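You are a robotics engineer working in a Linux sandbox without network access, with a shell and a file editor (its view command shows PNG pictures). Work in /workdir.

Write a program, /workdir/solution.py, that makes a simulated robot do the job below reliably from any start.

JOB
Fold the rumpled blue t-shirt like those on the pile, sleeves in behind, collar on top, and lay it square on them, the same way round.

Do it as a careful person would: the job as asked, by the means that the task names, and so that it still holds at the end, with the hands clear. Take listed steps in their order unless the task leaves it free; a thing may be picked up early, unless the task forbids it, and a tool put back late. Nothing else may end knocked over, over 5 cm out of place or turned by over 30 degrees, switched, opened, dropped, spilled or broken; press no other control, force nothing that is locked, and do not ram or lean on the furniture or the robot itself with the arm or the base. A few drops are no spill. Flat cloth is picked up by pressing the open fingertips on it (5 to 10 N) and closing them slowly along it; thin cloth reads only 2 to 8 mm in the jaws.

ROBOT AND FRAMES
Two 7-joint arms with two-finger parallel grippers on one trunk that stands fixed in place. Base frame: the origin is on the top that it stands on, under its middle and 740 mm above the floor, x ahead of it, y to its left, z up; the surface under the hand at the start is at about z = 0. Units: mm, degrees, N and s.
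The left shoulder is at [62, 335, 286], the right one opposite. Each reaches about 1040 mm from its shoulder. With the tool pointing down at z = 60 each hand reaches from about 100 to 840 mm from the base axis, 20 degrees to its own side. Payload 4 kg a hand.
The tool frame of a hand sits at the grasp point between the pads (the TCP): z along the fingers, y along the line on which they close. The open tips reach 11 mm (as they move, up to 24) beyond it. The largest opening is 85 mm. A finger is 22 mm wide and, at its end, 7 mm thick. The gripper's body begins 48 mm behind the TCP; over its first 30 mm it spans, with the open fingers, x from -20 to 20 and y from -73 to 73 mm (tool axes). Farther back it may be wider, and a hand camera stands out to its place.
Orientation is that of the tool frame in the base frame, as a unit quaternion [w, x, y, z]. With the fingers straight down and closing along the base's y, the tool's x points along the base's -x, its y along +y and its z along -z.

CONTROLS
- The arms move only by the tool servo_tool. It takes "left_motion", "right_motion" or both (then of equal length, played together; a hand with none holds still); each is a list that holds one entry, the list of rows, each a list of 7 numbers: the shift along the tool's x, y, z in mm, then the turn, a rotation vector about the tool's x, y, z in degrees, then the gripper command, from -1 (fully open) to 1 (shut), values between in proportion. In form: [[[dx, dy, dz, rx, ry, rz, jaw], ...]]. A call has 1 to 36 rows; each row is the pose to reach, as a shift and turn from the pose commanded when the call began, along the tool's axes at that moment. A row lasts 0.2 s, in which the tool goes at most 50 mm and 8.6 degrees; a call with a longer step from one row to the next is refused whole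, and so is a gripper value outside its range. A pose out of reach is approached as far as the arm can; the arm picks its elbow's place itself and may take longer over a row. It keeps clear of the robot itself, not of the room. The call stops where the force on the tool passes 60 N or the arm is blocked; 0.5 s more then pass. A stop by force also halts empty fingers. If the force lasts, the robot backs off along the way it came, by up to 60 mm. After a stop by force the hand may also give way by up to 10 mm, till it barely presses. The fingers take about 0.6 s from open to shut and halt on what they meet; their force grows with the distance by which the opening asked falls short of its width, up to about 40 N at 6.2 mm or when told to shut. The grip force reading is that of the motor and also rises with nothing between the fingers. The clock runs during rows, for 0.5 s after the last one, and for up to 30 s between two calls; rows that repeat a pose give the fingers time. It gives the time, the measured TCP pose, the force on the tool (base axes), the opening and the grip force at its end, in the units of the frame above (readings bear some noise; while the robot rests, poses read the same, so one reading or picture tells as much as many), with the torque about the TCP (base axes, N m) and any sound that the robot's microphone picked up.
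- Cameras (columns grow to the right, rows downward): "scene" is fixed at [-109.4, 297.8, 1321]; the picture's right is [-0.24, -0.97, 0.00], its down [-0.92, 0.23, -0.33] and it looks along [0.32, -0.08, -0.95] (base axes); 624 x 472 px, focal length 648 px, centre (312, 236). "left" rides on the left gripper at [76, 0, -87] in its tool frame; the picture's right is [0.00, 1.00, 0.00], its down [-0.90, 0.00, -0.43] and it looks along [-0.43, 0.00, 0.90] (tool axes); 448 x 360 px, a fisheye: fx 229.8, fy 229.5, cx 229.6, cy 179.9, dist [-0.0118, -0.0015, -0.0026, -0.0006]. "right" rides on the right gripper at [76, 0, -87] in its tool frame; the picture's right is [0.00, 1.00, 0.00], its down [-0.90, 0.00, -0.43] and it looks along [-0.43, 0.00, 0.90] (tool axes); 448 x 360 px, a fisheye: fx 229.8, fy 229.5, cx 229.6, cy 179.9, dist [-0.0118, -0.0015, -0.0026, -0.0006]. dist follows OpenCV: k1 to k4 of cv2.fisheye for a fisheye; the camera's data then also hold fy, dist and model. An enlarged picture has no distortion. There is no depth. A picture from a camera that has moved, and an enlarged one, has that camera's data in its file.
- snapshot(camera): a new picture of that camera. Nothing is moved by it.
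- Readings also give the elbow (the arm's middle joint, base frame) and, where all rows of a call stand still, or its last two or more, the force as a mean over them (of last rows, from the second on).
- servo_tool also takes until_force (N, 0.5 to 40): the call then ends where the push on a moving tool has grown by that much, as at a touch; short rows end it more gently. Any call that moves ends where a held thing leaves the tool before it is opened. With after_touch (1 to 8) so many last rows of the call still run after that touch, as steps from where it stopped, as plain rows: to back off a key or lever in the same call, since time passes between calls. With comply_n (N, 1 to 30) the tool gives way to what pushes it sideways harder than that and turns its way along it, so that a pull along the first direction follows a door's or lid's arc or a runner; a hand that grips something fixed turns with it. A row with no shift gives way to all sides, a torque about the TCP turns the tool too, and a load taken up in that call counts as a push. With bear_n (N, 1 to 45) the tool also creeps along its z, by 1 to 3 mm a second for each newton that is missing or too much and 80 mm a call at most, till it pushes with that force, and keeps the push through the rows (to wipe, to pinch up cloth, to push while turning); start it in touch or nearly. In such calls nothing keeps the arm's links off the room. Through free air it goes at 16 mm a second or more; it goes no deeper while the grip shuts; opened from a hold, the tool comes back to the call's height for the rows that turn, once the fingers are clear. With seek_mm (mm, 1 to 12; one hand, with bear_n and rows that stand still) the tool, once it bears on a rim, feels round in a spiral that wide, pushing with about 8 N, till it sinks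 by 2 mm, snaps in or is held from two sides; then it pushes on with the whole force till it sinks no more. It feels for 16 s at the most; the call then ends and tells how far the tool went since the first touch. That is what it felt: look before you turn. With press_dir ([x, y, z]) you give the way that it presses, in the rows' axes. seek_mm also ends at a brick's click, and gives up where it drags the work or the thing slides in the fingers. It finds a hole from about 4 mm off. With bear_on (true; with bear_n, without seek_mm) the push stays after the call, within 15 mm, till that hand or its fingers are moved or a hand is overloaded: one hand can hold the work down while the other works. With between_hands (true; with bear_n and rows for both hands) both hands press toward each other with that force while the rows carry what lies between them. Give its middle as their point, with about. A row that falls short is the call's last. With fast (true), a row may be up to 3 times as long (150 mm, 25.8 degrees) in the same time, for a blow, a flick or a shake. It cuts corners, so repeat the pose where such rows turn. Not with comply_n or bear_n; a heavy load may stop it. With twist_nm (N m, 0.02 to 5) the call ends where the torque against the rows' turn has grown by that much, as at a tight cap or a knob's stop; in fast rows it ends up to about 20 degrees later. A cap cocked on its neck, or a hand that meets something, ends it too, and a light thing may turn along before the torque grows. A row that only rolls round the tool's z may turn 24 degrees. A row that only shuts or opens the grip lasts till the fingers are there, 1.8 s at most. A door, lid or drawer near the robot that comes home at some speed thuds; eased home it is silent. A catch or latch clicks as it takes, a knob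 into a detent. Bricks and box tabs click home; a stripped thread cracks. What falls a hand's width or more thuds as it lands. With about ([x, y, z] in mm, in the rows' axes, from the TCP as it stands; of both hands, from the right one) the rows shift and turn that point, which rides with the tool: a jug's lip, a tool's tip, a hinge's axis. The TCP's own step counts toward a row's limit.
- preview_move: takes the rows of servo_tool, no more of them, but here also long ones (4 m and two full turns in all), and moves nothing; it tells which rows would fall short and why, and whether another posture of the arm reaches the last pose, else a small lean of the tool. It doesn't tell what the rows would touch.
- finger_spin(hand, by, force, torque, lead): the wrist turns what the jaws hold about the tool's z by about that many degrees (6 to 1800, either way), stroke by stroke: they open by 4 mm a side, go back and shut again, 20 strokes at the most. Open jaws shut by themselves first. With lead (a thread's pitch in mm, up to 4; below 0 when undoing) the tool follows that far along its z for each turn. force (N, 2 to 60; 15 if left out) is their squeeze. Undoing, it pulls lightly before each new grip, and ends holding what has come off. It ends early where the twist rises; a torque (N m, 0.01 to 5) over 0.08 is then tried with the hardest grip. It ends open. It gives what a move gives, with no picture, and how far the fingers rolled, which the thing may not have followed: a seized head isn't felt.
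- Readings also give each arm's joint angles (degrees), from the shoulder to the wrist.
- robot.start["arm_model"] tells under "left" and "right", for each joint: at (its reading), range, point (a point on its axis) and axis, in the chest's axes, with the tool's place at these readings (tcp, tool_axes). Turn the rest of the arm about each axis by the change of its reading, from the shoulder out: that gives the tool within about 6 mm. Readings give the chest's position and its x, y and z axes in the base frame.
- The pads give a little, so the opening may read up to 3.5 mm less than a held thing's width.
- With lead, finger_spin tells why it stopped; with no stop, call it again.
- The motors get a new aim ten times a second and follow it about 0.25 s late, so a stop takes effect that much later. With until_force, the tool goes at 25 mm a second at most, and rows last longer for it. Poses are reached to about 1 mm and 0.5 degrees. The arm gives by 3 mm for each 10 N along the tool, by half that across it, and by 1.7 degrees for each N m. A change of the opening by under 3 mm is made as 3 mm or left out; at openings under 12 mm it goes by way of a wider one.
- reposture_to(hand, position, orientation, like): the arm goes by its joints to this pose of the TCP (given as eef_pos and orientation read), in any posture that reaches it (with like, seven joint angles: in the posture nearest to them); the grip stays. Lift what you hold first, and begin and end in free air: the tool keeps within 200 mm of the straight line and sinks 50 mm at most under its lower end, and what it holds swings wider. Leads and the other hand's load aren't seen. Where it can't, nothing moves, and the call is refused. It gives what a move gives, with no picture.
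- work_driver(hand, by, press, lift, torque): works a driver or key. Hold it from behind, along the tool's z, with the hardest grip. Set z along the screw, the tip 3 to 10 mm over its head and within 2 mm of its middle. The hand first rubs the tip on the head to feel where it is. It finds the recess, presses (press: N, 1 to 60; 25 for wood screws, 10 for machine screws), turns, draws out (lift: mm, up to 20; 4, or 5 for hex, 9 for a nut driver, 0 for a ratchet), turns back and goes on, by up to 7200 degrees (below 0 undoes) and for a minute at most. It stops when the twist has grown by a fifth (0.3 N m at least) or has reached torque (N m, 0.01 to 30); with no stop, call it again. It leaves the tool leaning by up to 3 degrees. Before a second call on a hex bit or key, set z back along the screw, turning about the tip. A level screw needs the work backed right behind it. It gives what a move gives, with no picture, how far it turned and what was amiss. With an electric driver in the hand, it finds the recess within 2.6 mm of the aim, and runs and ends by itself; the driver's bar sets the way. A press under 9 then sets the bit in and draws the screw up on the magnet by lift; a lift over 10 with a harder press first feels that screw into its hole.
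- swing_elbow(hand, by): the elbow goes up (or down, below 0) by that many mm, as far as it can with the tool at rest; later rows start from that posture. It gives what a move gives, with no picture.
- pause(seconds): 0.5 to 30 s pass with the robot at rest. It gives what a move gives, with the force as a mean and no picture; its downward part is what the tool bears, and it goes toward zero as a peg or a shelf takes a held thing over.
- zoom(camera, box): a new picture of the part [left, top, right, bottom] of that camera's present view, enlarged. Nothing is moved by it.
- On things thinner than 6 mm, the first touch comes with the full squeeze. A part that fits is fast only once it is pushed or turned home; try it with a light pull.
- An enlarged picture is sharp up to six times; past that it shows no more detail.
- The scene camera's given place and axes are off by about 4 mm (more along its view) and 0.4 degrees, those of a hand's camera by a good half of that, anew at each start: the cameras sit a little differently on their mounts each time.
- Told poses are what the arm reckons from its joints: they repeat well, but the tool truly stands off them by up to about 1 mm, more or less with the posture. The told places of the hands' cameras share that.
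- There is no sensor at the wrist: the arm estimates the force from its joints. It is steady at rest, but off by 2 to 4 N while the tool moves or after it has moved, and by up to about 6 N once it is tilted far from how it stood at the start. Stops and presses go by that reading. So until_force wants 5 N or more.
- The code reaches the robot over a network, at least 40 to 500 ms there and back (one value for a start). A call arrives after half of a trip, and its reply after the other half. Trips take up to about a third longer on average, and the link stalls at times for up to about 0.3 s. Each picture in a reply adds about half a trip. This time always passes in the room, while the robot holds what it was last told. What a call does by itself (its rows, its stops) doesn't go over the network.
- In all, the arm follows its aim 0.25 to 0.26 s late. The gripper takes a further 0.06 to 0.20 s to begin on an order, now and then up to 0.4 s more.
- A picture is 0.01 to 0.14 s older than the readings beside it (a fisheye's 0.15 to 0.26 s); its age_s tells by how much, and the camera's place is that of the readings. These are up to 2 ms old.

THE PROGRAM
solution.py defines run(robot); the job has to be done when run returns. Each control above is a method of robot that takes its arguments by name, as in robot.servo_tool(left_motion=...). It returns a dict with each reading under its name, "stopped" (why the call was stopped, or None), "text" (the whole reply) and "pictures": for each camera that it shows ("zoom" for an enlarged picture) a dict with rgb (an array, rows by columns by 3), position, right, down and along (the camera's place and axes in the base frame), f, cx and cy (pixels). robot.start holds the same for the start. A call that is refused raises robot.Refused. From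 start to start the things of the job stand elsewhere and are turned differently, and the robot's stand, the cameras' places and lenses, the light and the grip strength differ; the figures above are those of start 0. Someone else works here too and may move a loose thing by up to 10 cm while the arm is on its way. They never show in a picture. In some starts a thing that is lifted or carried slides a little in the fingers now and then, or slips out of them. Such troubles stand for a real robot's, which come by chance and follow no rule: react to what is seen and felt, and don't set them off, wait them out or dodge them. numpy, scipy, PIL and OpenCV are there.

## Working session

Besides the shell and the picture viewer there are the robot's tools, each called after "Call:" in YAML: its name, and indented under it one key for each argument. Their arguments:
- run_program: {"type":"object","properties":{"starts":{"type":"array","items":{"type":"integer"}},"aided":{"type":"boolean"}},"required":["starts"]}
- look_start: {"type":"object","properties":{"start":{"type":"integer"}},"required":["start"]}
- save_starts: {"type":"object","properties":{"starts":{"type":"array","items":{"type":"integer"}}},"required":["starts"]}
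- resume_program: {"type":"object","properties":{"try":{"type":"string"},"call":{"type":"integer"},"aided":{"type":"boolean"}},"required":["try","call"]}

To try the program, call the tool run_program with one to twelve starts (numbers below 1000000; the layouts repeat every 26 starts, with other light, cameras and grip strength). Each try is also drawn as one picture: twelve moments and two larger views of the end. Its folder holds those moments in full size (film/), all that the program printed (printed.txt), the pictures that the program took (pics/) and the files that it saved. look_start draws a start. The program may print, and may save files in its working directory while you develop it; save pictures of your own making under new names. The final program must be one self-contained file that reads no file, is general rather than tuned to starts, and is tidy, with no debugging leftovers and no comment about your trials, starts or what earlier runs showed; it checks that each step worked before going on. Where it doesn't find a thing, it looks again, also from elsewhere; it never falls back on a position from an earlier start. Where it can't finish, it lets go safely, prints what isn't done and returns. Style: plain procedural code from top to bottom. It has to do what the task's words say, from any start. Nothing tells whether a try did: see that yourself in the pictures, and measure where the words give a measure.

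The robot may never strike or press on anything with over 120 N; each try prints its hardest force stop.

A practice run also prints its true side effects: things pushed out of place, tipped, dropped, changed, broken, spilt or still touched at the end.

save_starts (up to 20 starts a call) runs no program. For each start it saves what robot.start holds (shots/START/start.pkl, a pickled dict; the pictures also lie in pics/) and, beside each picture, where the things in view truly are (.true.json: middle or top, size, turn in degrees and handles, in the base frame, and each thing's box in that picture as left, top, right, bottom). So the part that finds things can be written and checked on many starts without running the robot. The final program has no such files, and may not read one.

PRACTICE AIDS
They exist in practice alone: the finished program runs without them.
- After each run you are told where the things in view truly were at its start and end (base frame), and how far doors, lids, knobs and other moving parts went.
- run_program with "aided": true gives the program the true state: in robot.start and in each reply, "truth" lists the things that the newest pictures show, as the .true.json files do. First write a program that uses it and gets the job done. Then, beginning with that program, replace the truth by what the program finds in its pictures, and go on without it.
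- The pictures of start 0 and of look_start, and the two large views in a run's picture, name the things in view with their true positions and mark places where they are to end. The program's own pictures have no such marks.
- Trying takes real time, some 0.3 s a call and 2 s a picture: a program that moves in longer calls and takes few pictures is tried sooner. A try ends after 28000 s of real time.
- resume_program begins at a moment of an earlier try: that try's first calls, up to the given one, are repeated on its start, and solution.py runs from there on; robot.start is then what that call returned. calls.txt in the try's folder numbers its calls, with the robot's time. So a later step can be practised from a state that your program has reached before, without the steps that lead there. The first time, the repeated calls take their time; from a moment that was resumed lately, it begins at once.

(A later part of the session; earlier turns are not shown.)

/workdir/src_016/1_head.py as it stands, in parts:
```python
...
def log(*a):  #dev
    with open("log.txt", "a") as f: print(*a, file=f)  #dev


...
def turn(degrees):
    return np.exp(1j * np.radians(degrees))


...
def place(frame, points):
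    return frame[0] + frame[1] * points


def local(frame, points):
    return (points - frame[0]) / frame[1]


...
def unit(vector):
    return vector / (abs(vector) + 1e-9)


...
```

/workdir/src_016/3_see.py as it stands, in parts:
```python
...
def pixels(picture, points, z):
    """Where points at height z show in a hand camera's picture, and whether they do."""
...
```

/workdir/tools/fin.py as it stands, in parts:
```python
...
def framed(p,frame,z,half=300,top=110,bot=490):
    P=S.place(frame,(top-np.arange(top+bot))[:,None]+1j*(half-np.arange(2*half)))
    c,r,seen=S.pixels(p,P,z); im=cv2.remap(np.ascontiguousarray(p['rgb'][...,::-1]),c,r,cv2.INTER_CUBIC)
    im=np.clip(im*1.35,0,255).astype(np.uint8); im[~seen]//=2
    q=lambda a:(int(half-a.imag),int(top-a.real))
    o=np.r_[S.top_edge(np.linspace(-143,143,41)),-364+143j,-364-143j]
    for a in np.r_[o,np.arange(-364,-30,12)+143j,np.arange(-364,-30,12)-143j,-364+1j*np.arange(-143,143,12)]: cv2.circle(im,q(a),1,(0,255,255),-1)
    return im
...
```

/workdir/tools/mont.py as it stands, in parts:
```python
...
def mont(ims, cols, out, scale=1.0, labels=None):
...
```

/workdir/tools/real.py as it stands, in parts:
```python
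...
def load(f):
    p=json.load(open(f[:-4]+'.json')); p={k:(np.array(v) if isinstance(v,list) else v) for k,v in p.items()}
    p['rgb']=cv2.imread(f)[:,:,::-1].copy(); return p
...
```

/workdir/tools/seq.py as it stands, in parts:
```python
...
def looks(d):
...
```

View /workdir/view/b.png

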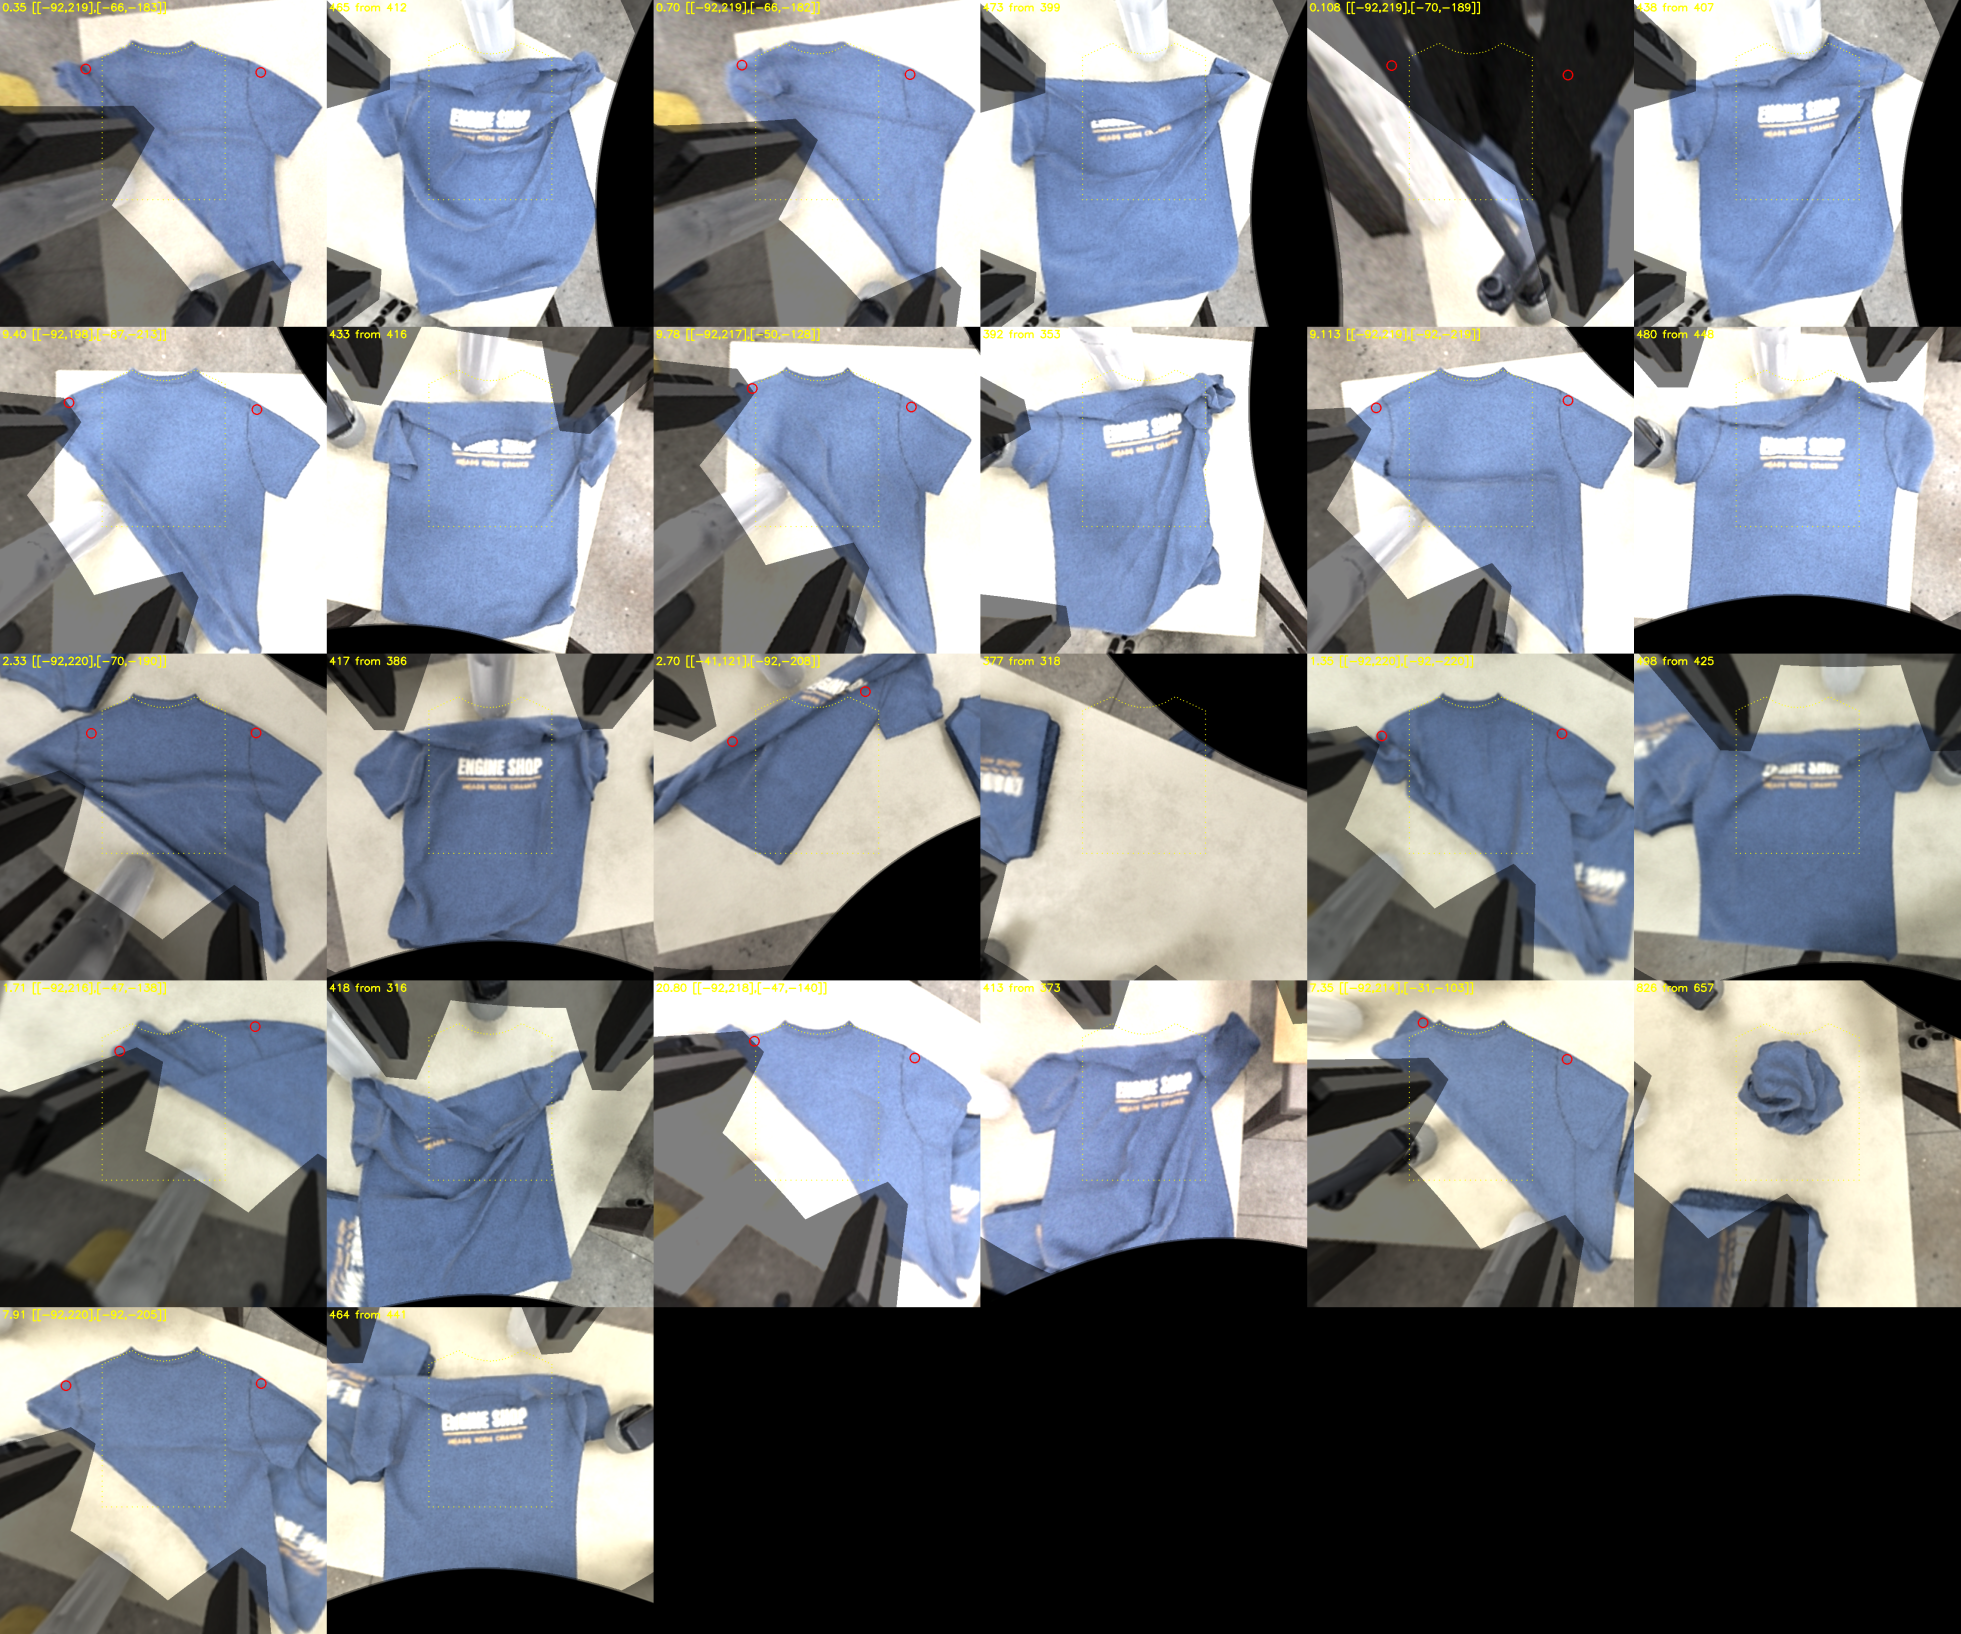

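View /workdir/view/a.png

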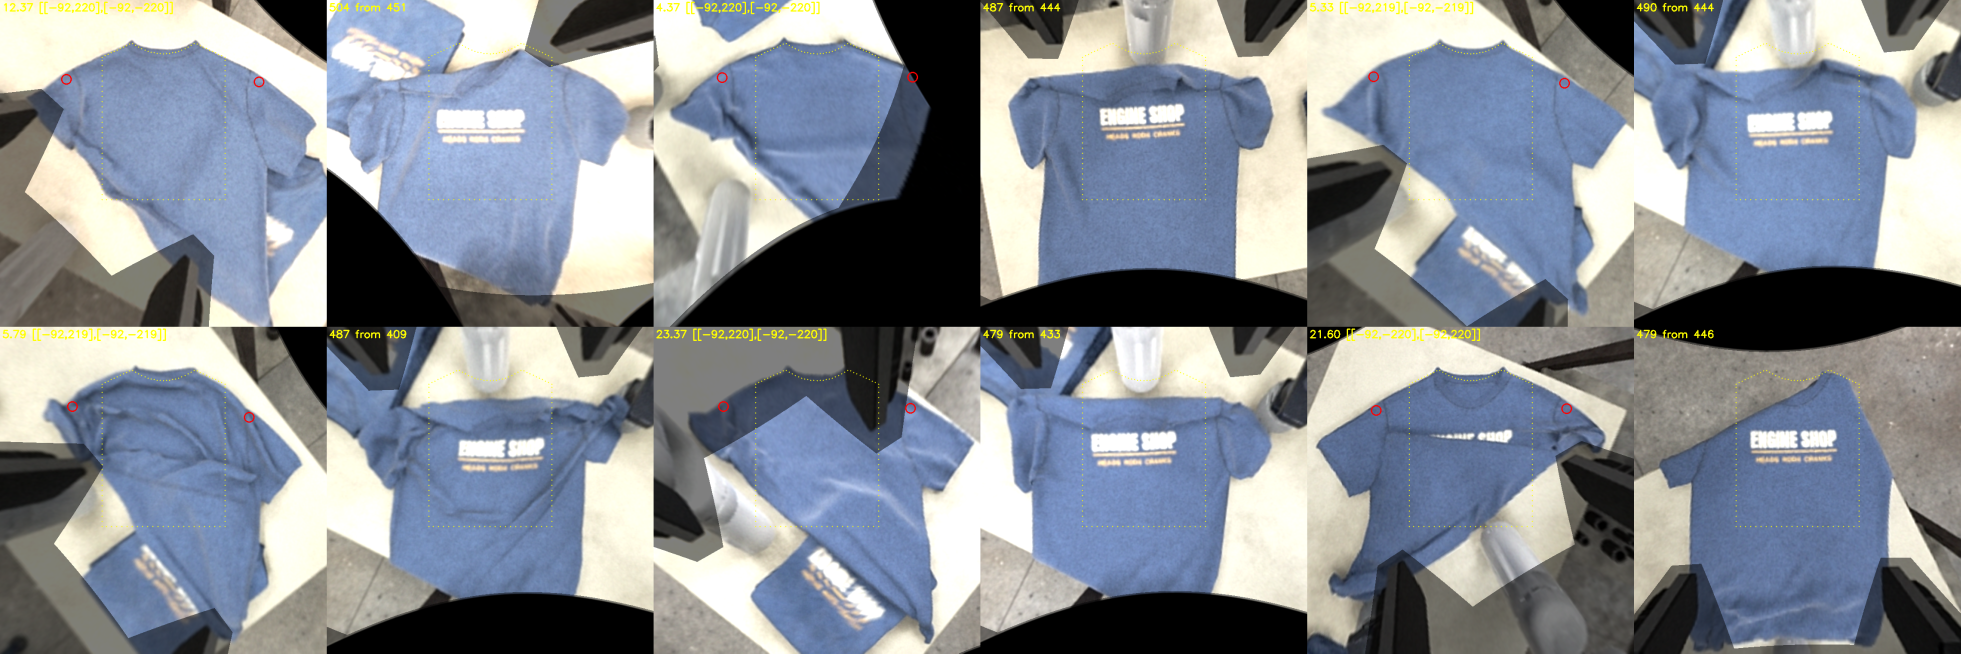

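```bash
cd /workdir; cat > /tmp/h.py <<'EOF'
import sys; sys.path[:0]=['/workdir/tools']
from fin import *
T={1:([164,-104],[[157.0, -114.0, 55.0], [246.0, -130.0, 1.0], [178.0, -126.0, 1.0], [216.0, 11.0, 1.0]]),
2:([332,-387],[[344.0, -389.0, 55.0], [320.0, -302.0, 2.0], [347.0, -365.0, 1.0], [207.0, -390.0, 1.0]]),
4:([402,-306],[[414.0, -306.0, 55.0], [384.0, -221.0, 2.0], [415.0, -282.0, 1.0], [277.0, -317.0, 1.0]]),
0:([232,141],[[221.0, 144.0, 55.0], [229.0, 54.0, 1.0], [214.0, 121.0, 1.0], [356.0, 121.0, 1.0]]),
21:([257,-150],[[265.0, -140.0, 55.0], [178.0, -116.0, 2.0], [246.0, -126.0, 1.0], [194.0, -258.0, 1.0]]),
5:([205,-102],[[194.0, -103.0, 55.0], [241.0, -180.0, 2.0], [198.0, -127.0, 1.0], [325.0, -63.0, 1.0]])}
ims=[];lab=[]
for i,(c,pts) in T.items():
    d=f'/workdir/runs/016_start{i}'; Ls=looks(d); c=complex(*c); f=(c,S.unit(complex(*pts[3][:2])-c))
    im=cv2.resize(framed(load(Ls[0][0]),f,4,200,200,200),None,fx=1.5,fy=1.5,interpolation=cv2.INTER_CUBIC)
    for k,p in enumerate(pts):
        a=S.local(f,complex(*p[:2])); cv2.circle(im,(int(300-1.5*a.imag),int(300-1.5*a.real)),5,(0,0,255) if k>1 else (0,255,0),1)
    ims.append(im); lab.append(str(i))
mont(ims,3,'/workdir/view/a.png',1,lab)
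EOF
python3 /tmp/h.py
```

```text
(no output)
```

View /workdir/view/a.png

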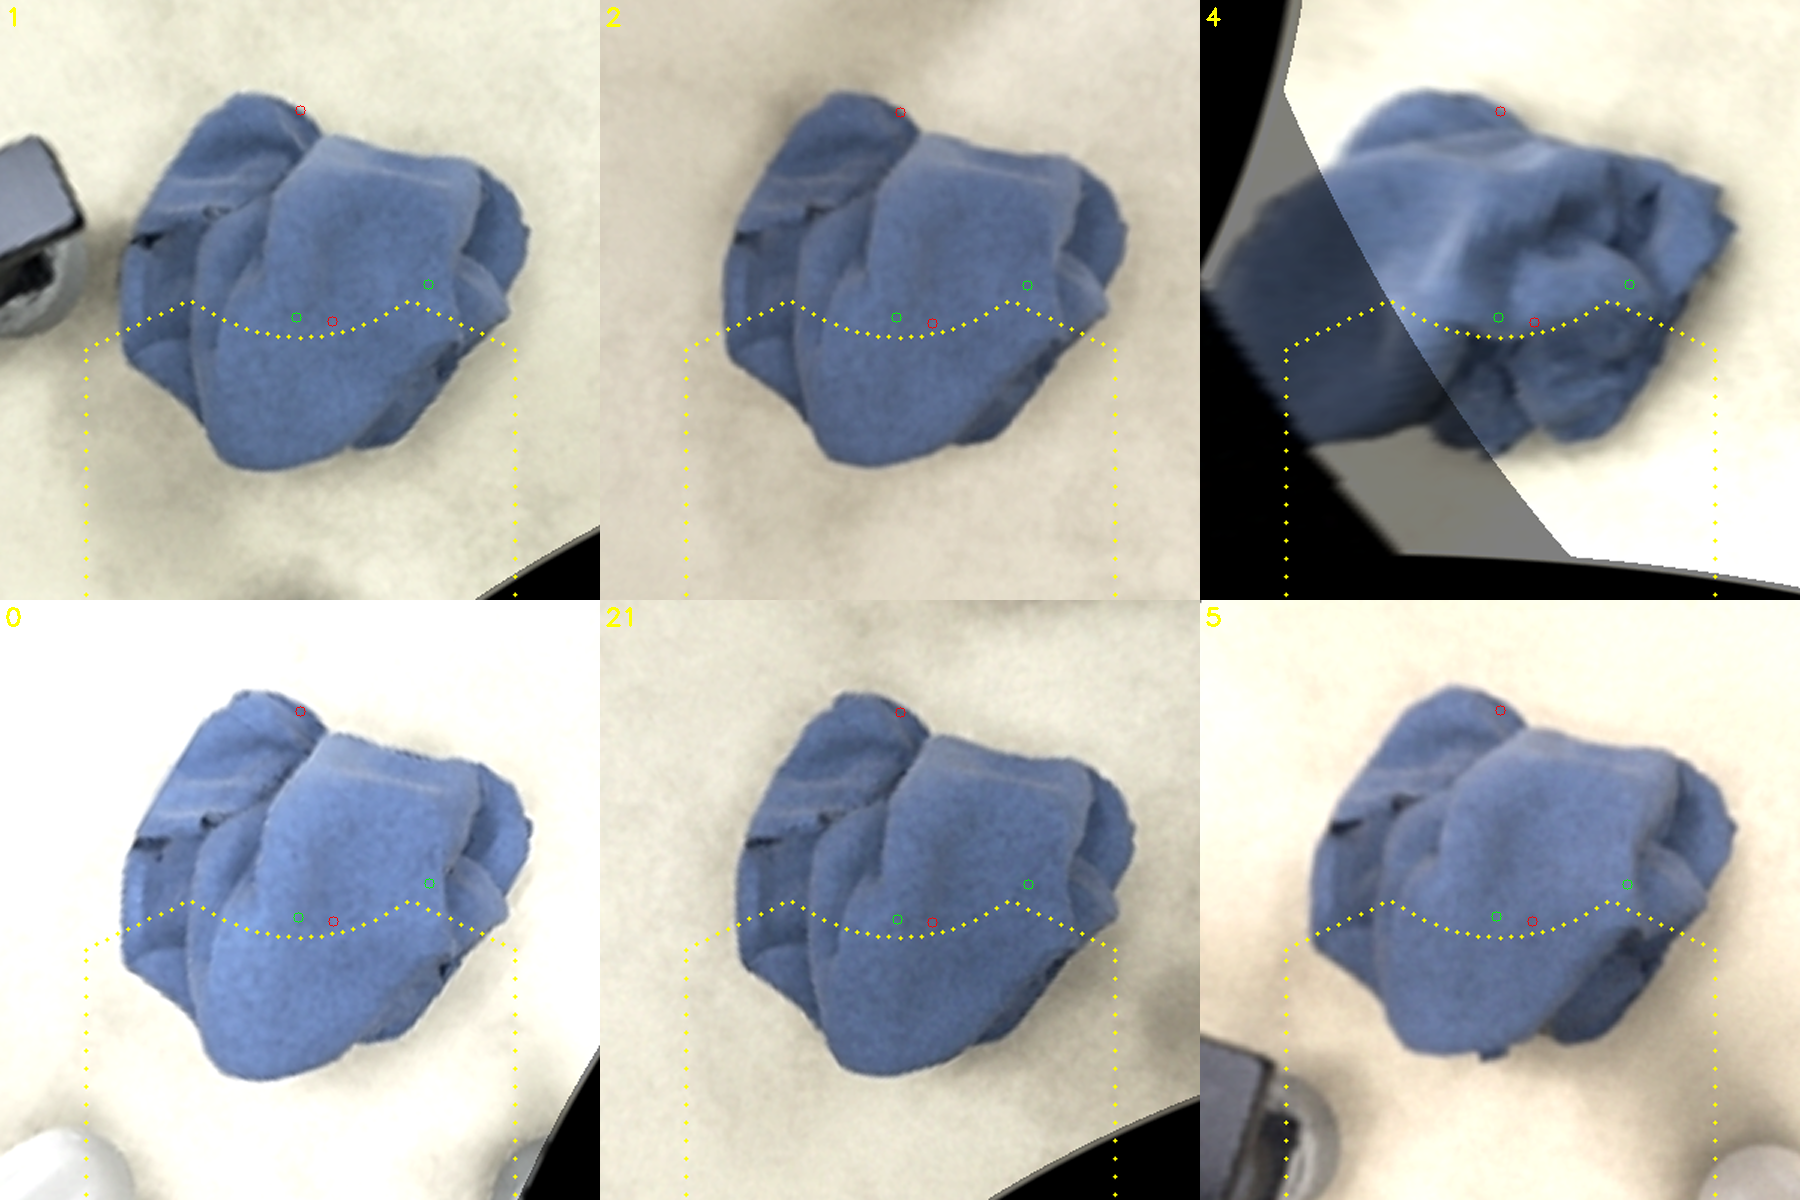

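```bash
cd /workdir; cat > tools/spr.py <<'EOF'
# spr.py RUN starts... : every spread, in the frame of the held line, from the picture that shows most
import sys; sys.path[:0]=['/workdir/tools']
from fin import *
def spreads(run,i):
    d=f'/workdir/runs/{run}_start{i}'; L=open(d+'/log.txt').read().split('\n'); fs={c:sorted(glob.glob(d+f'/pics/*_{c}.png'))[1:] for c in('left','right','scene')}; k={c:0 for c in fs}
    out=[]; cur=None; hangs=[]
    for l in L:
        m=re.match(r'tip \S+ hang (\d+)',l)
        if m: hangs.append(m[1])
        m=re.match(r'spread (\w+) \[(-?\d+),(-?\d+)\]@(-?[\d.]+) (-?1)',l)
        if m: cur=dict(i=i,hand=m[1],frame=(complex(int(m[2]),int(m[3])),S.turn(float(m[4]))),side=int(m[5]),pics=[],hangs=hangs,taut=0,what='end'); hangs=[]; out.append(cur)
        m=re.match(r'taut (\d+)',l)
        if m and cur: cur['taut']=int(m[1])
        m=re.match(r'\s+(\d+) snap (\w+)',l)
        if m:
            c=m[2]; f=fs[c][k[c]] if k[c]<len(fs[c]) else None; k[c]+=1
            if cur and c!='scene' and f: cur['pics'].append(f); cur['n']=m[1]
            if cur and c=='scene' and not cur['pics']: cur['hang']=f
        if cur and re.match('corner|lay flat|heap|TROUBLE|sleeve|length fold',l): cur['what']=l.split()[0]; cur=None
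    return [s for s in out if s['pics']]
if __name__=='__main__':
    ims=[];lab=[]
    for i in sys.argv[2:]:
        for s in spreads(sys.argv[1],i):
            f=(s['frame'][0],-s['frame'][1]); P=S.place(f,(480-np.arange(560))[:,None]+1j*(480-np.arange(960)))
            im=np.zeros((560,960,3),np.uint8)
            for fn in s['pics']:
                p=load(fn); c,r,seen=S.pixels(p,P,6); a=cv2.remap(np.ascontiguousarray(p['rgb'][...,::-1]),c,r,cv2.INTER_CUBIC); im[seen]=np.clip(a[seen]*1.25,0,255)
            for sg in(1,-1): cv2.circle(im,(480+sg*s['taut']//2,480),8,(0,0,255),2)
            ims.append(im); lab.append(f"{i}.{s['n']} {s['hand'][0]} {'/'.join(s['hangs'])} t{s['taut']} {s['what']}")
    mont(ims,5,'/workdir/view/a.png',0.4,lab)
EOF
python3 tools/spr.py 016 1 6 7 12 20 2 4 0 9 21 5 23
```

```text
(no output)
```

View /workdir/view/a.png

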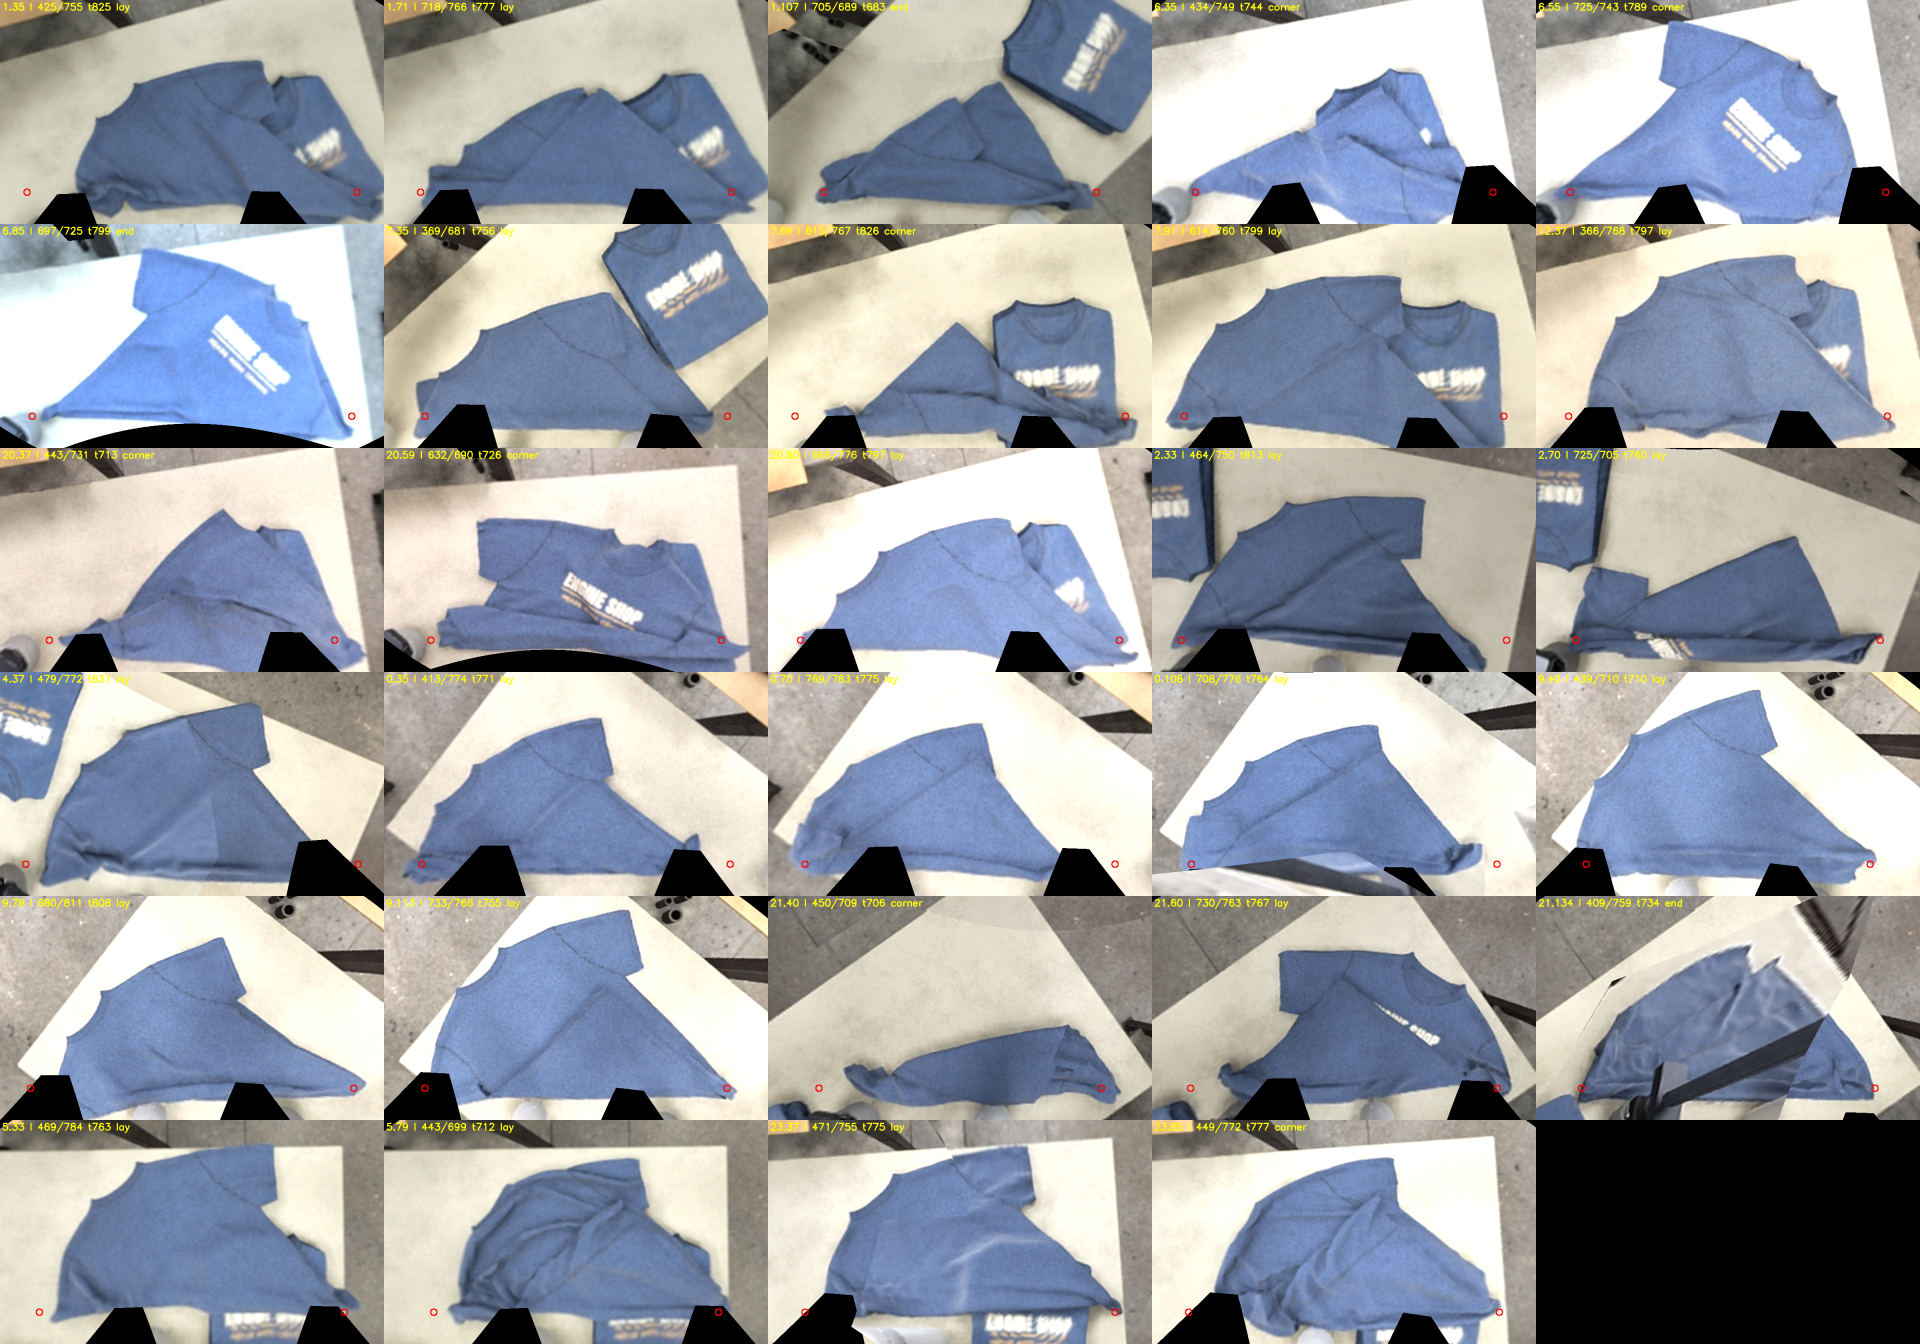

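```bash
cd /workdir; ls runs/016_start9/pics | tail -12; cat > tools/pack.py <<'EOF'
# pack.py RUN starts... : enlarged views of the packet
import sys; sys.path[:0]=['/workdir/tools']
from fin import *
ims=[];lab=[]
for i in sys.argv[2:]:
    d=f'/workdir/runs/{sys.argv[1]}_start{i}'
    for f in sorted(glob.glob(d+'/pics/*zoom*.png'))[-3:]:
        im=cv2.imread(f); s=min(620/im.shape[1],480/im.shape[0]); im=cv2.resize(im,None,fx=s,fy=s,interpolation=cv2.INTER_CUBIC); o=np.zeros((480,620,3),np.uint8); o[:im.shape[0],:im.shape[1]]=np.clip(im*1.3,0,255)[:480,:620]
        ims.append(o); lab.append(str(i))
mont(ims,3,'/workdir/view/a.png',1 if len(ims)<=12 else 0.8,lab)
EOF
python3 tools/pack.py 016 7 12 4 9 21
```

```text
187_right.json
187_right.png
188_zoom.json
188_zoom.png
190_right.json
190_right.png
191_zoom.json
191_zoom.png
193_right.json
193_right.png
194_zoom.json
194_zoom.png
```

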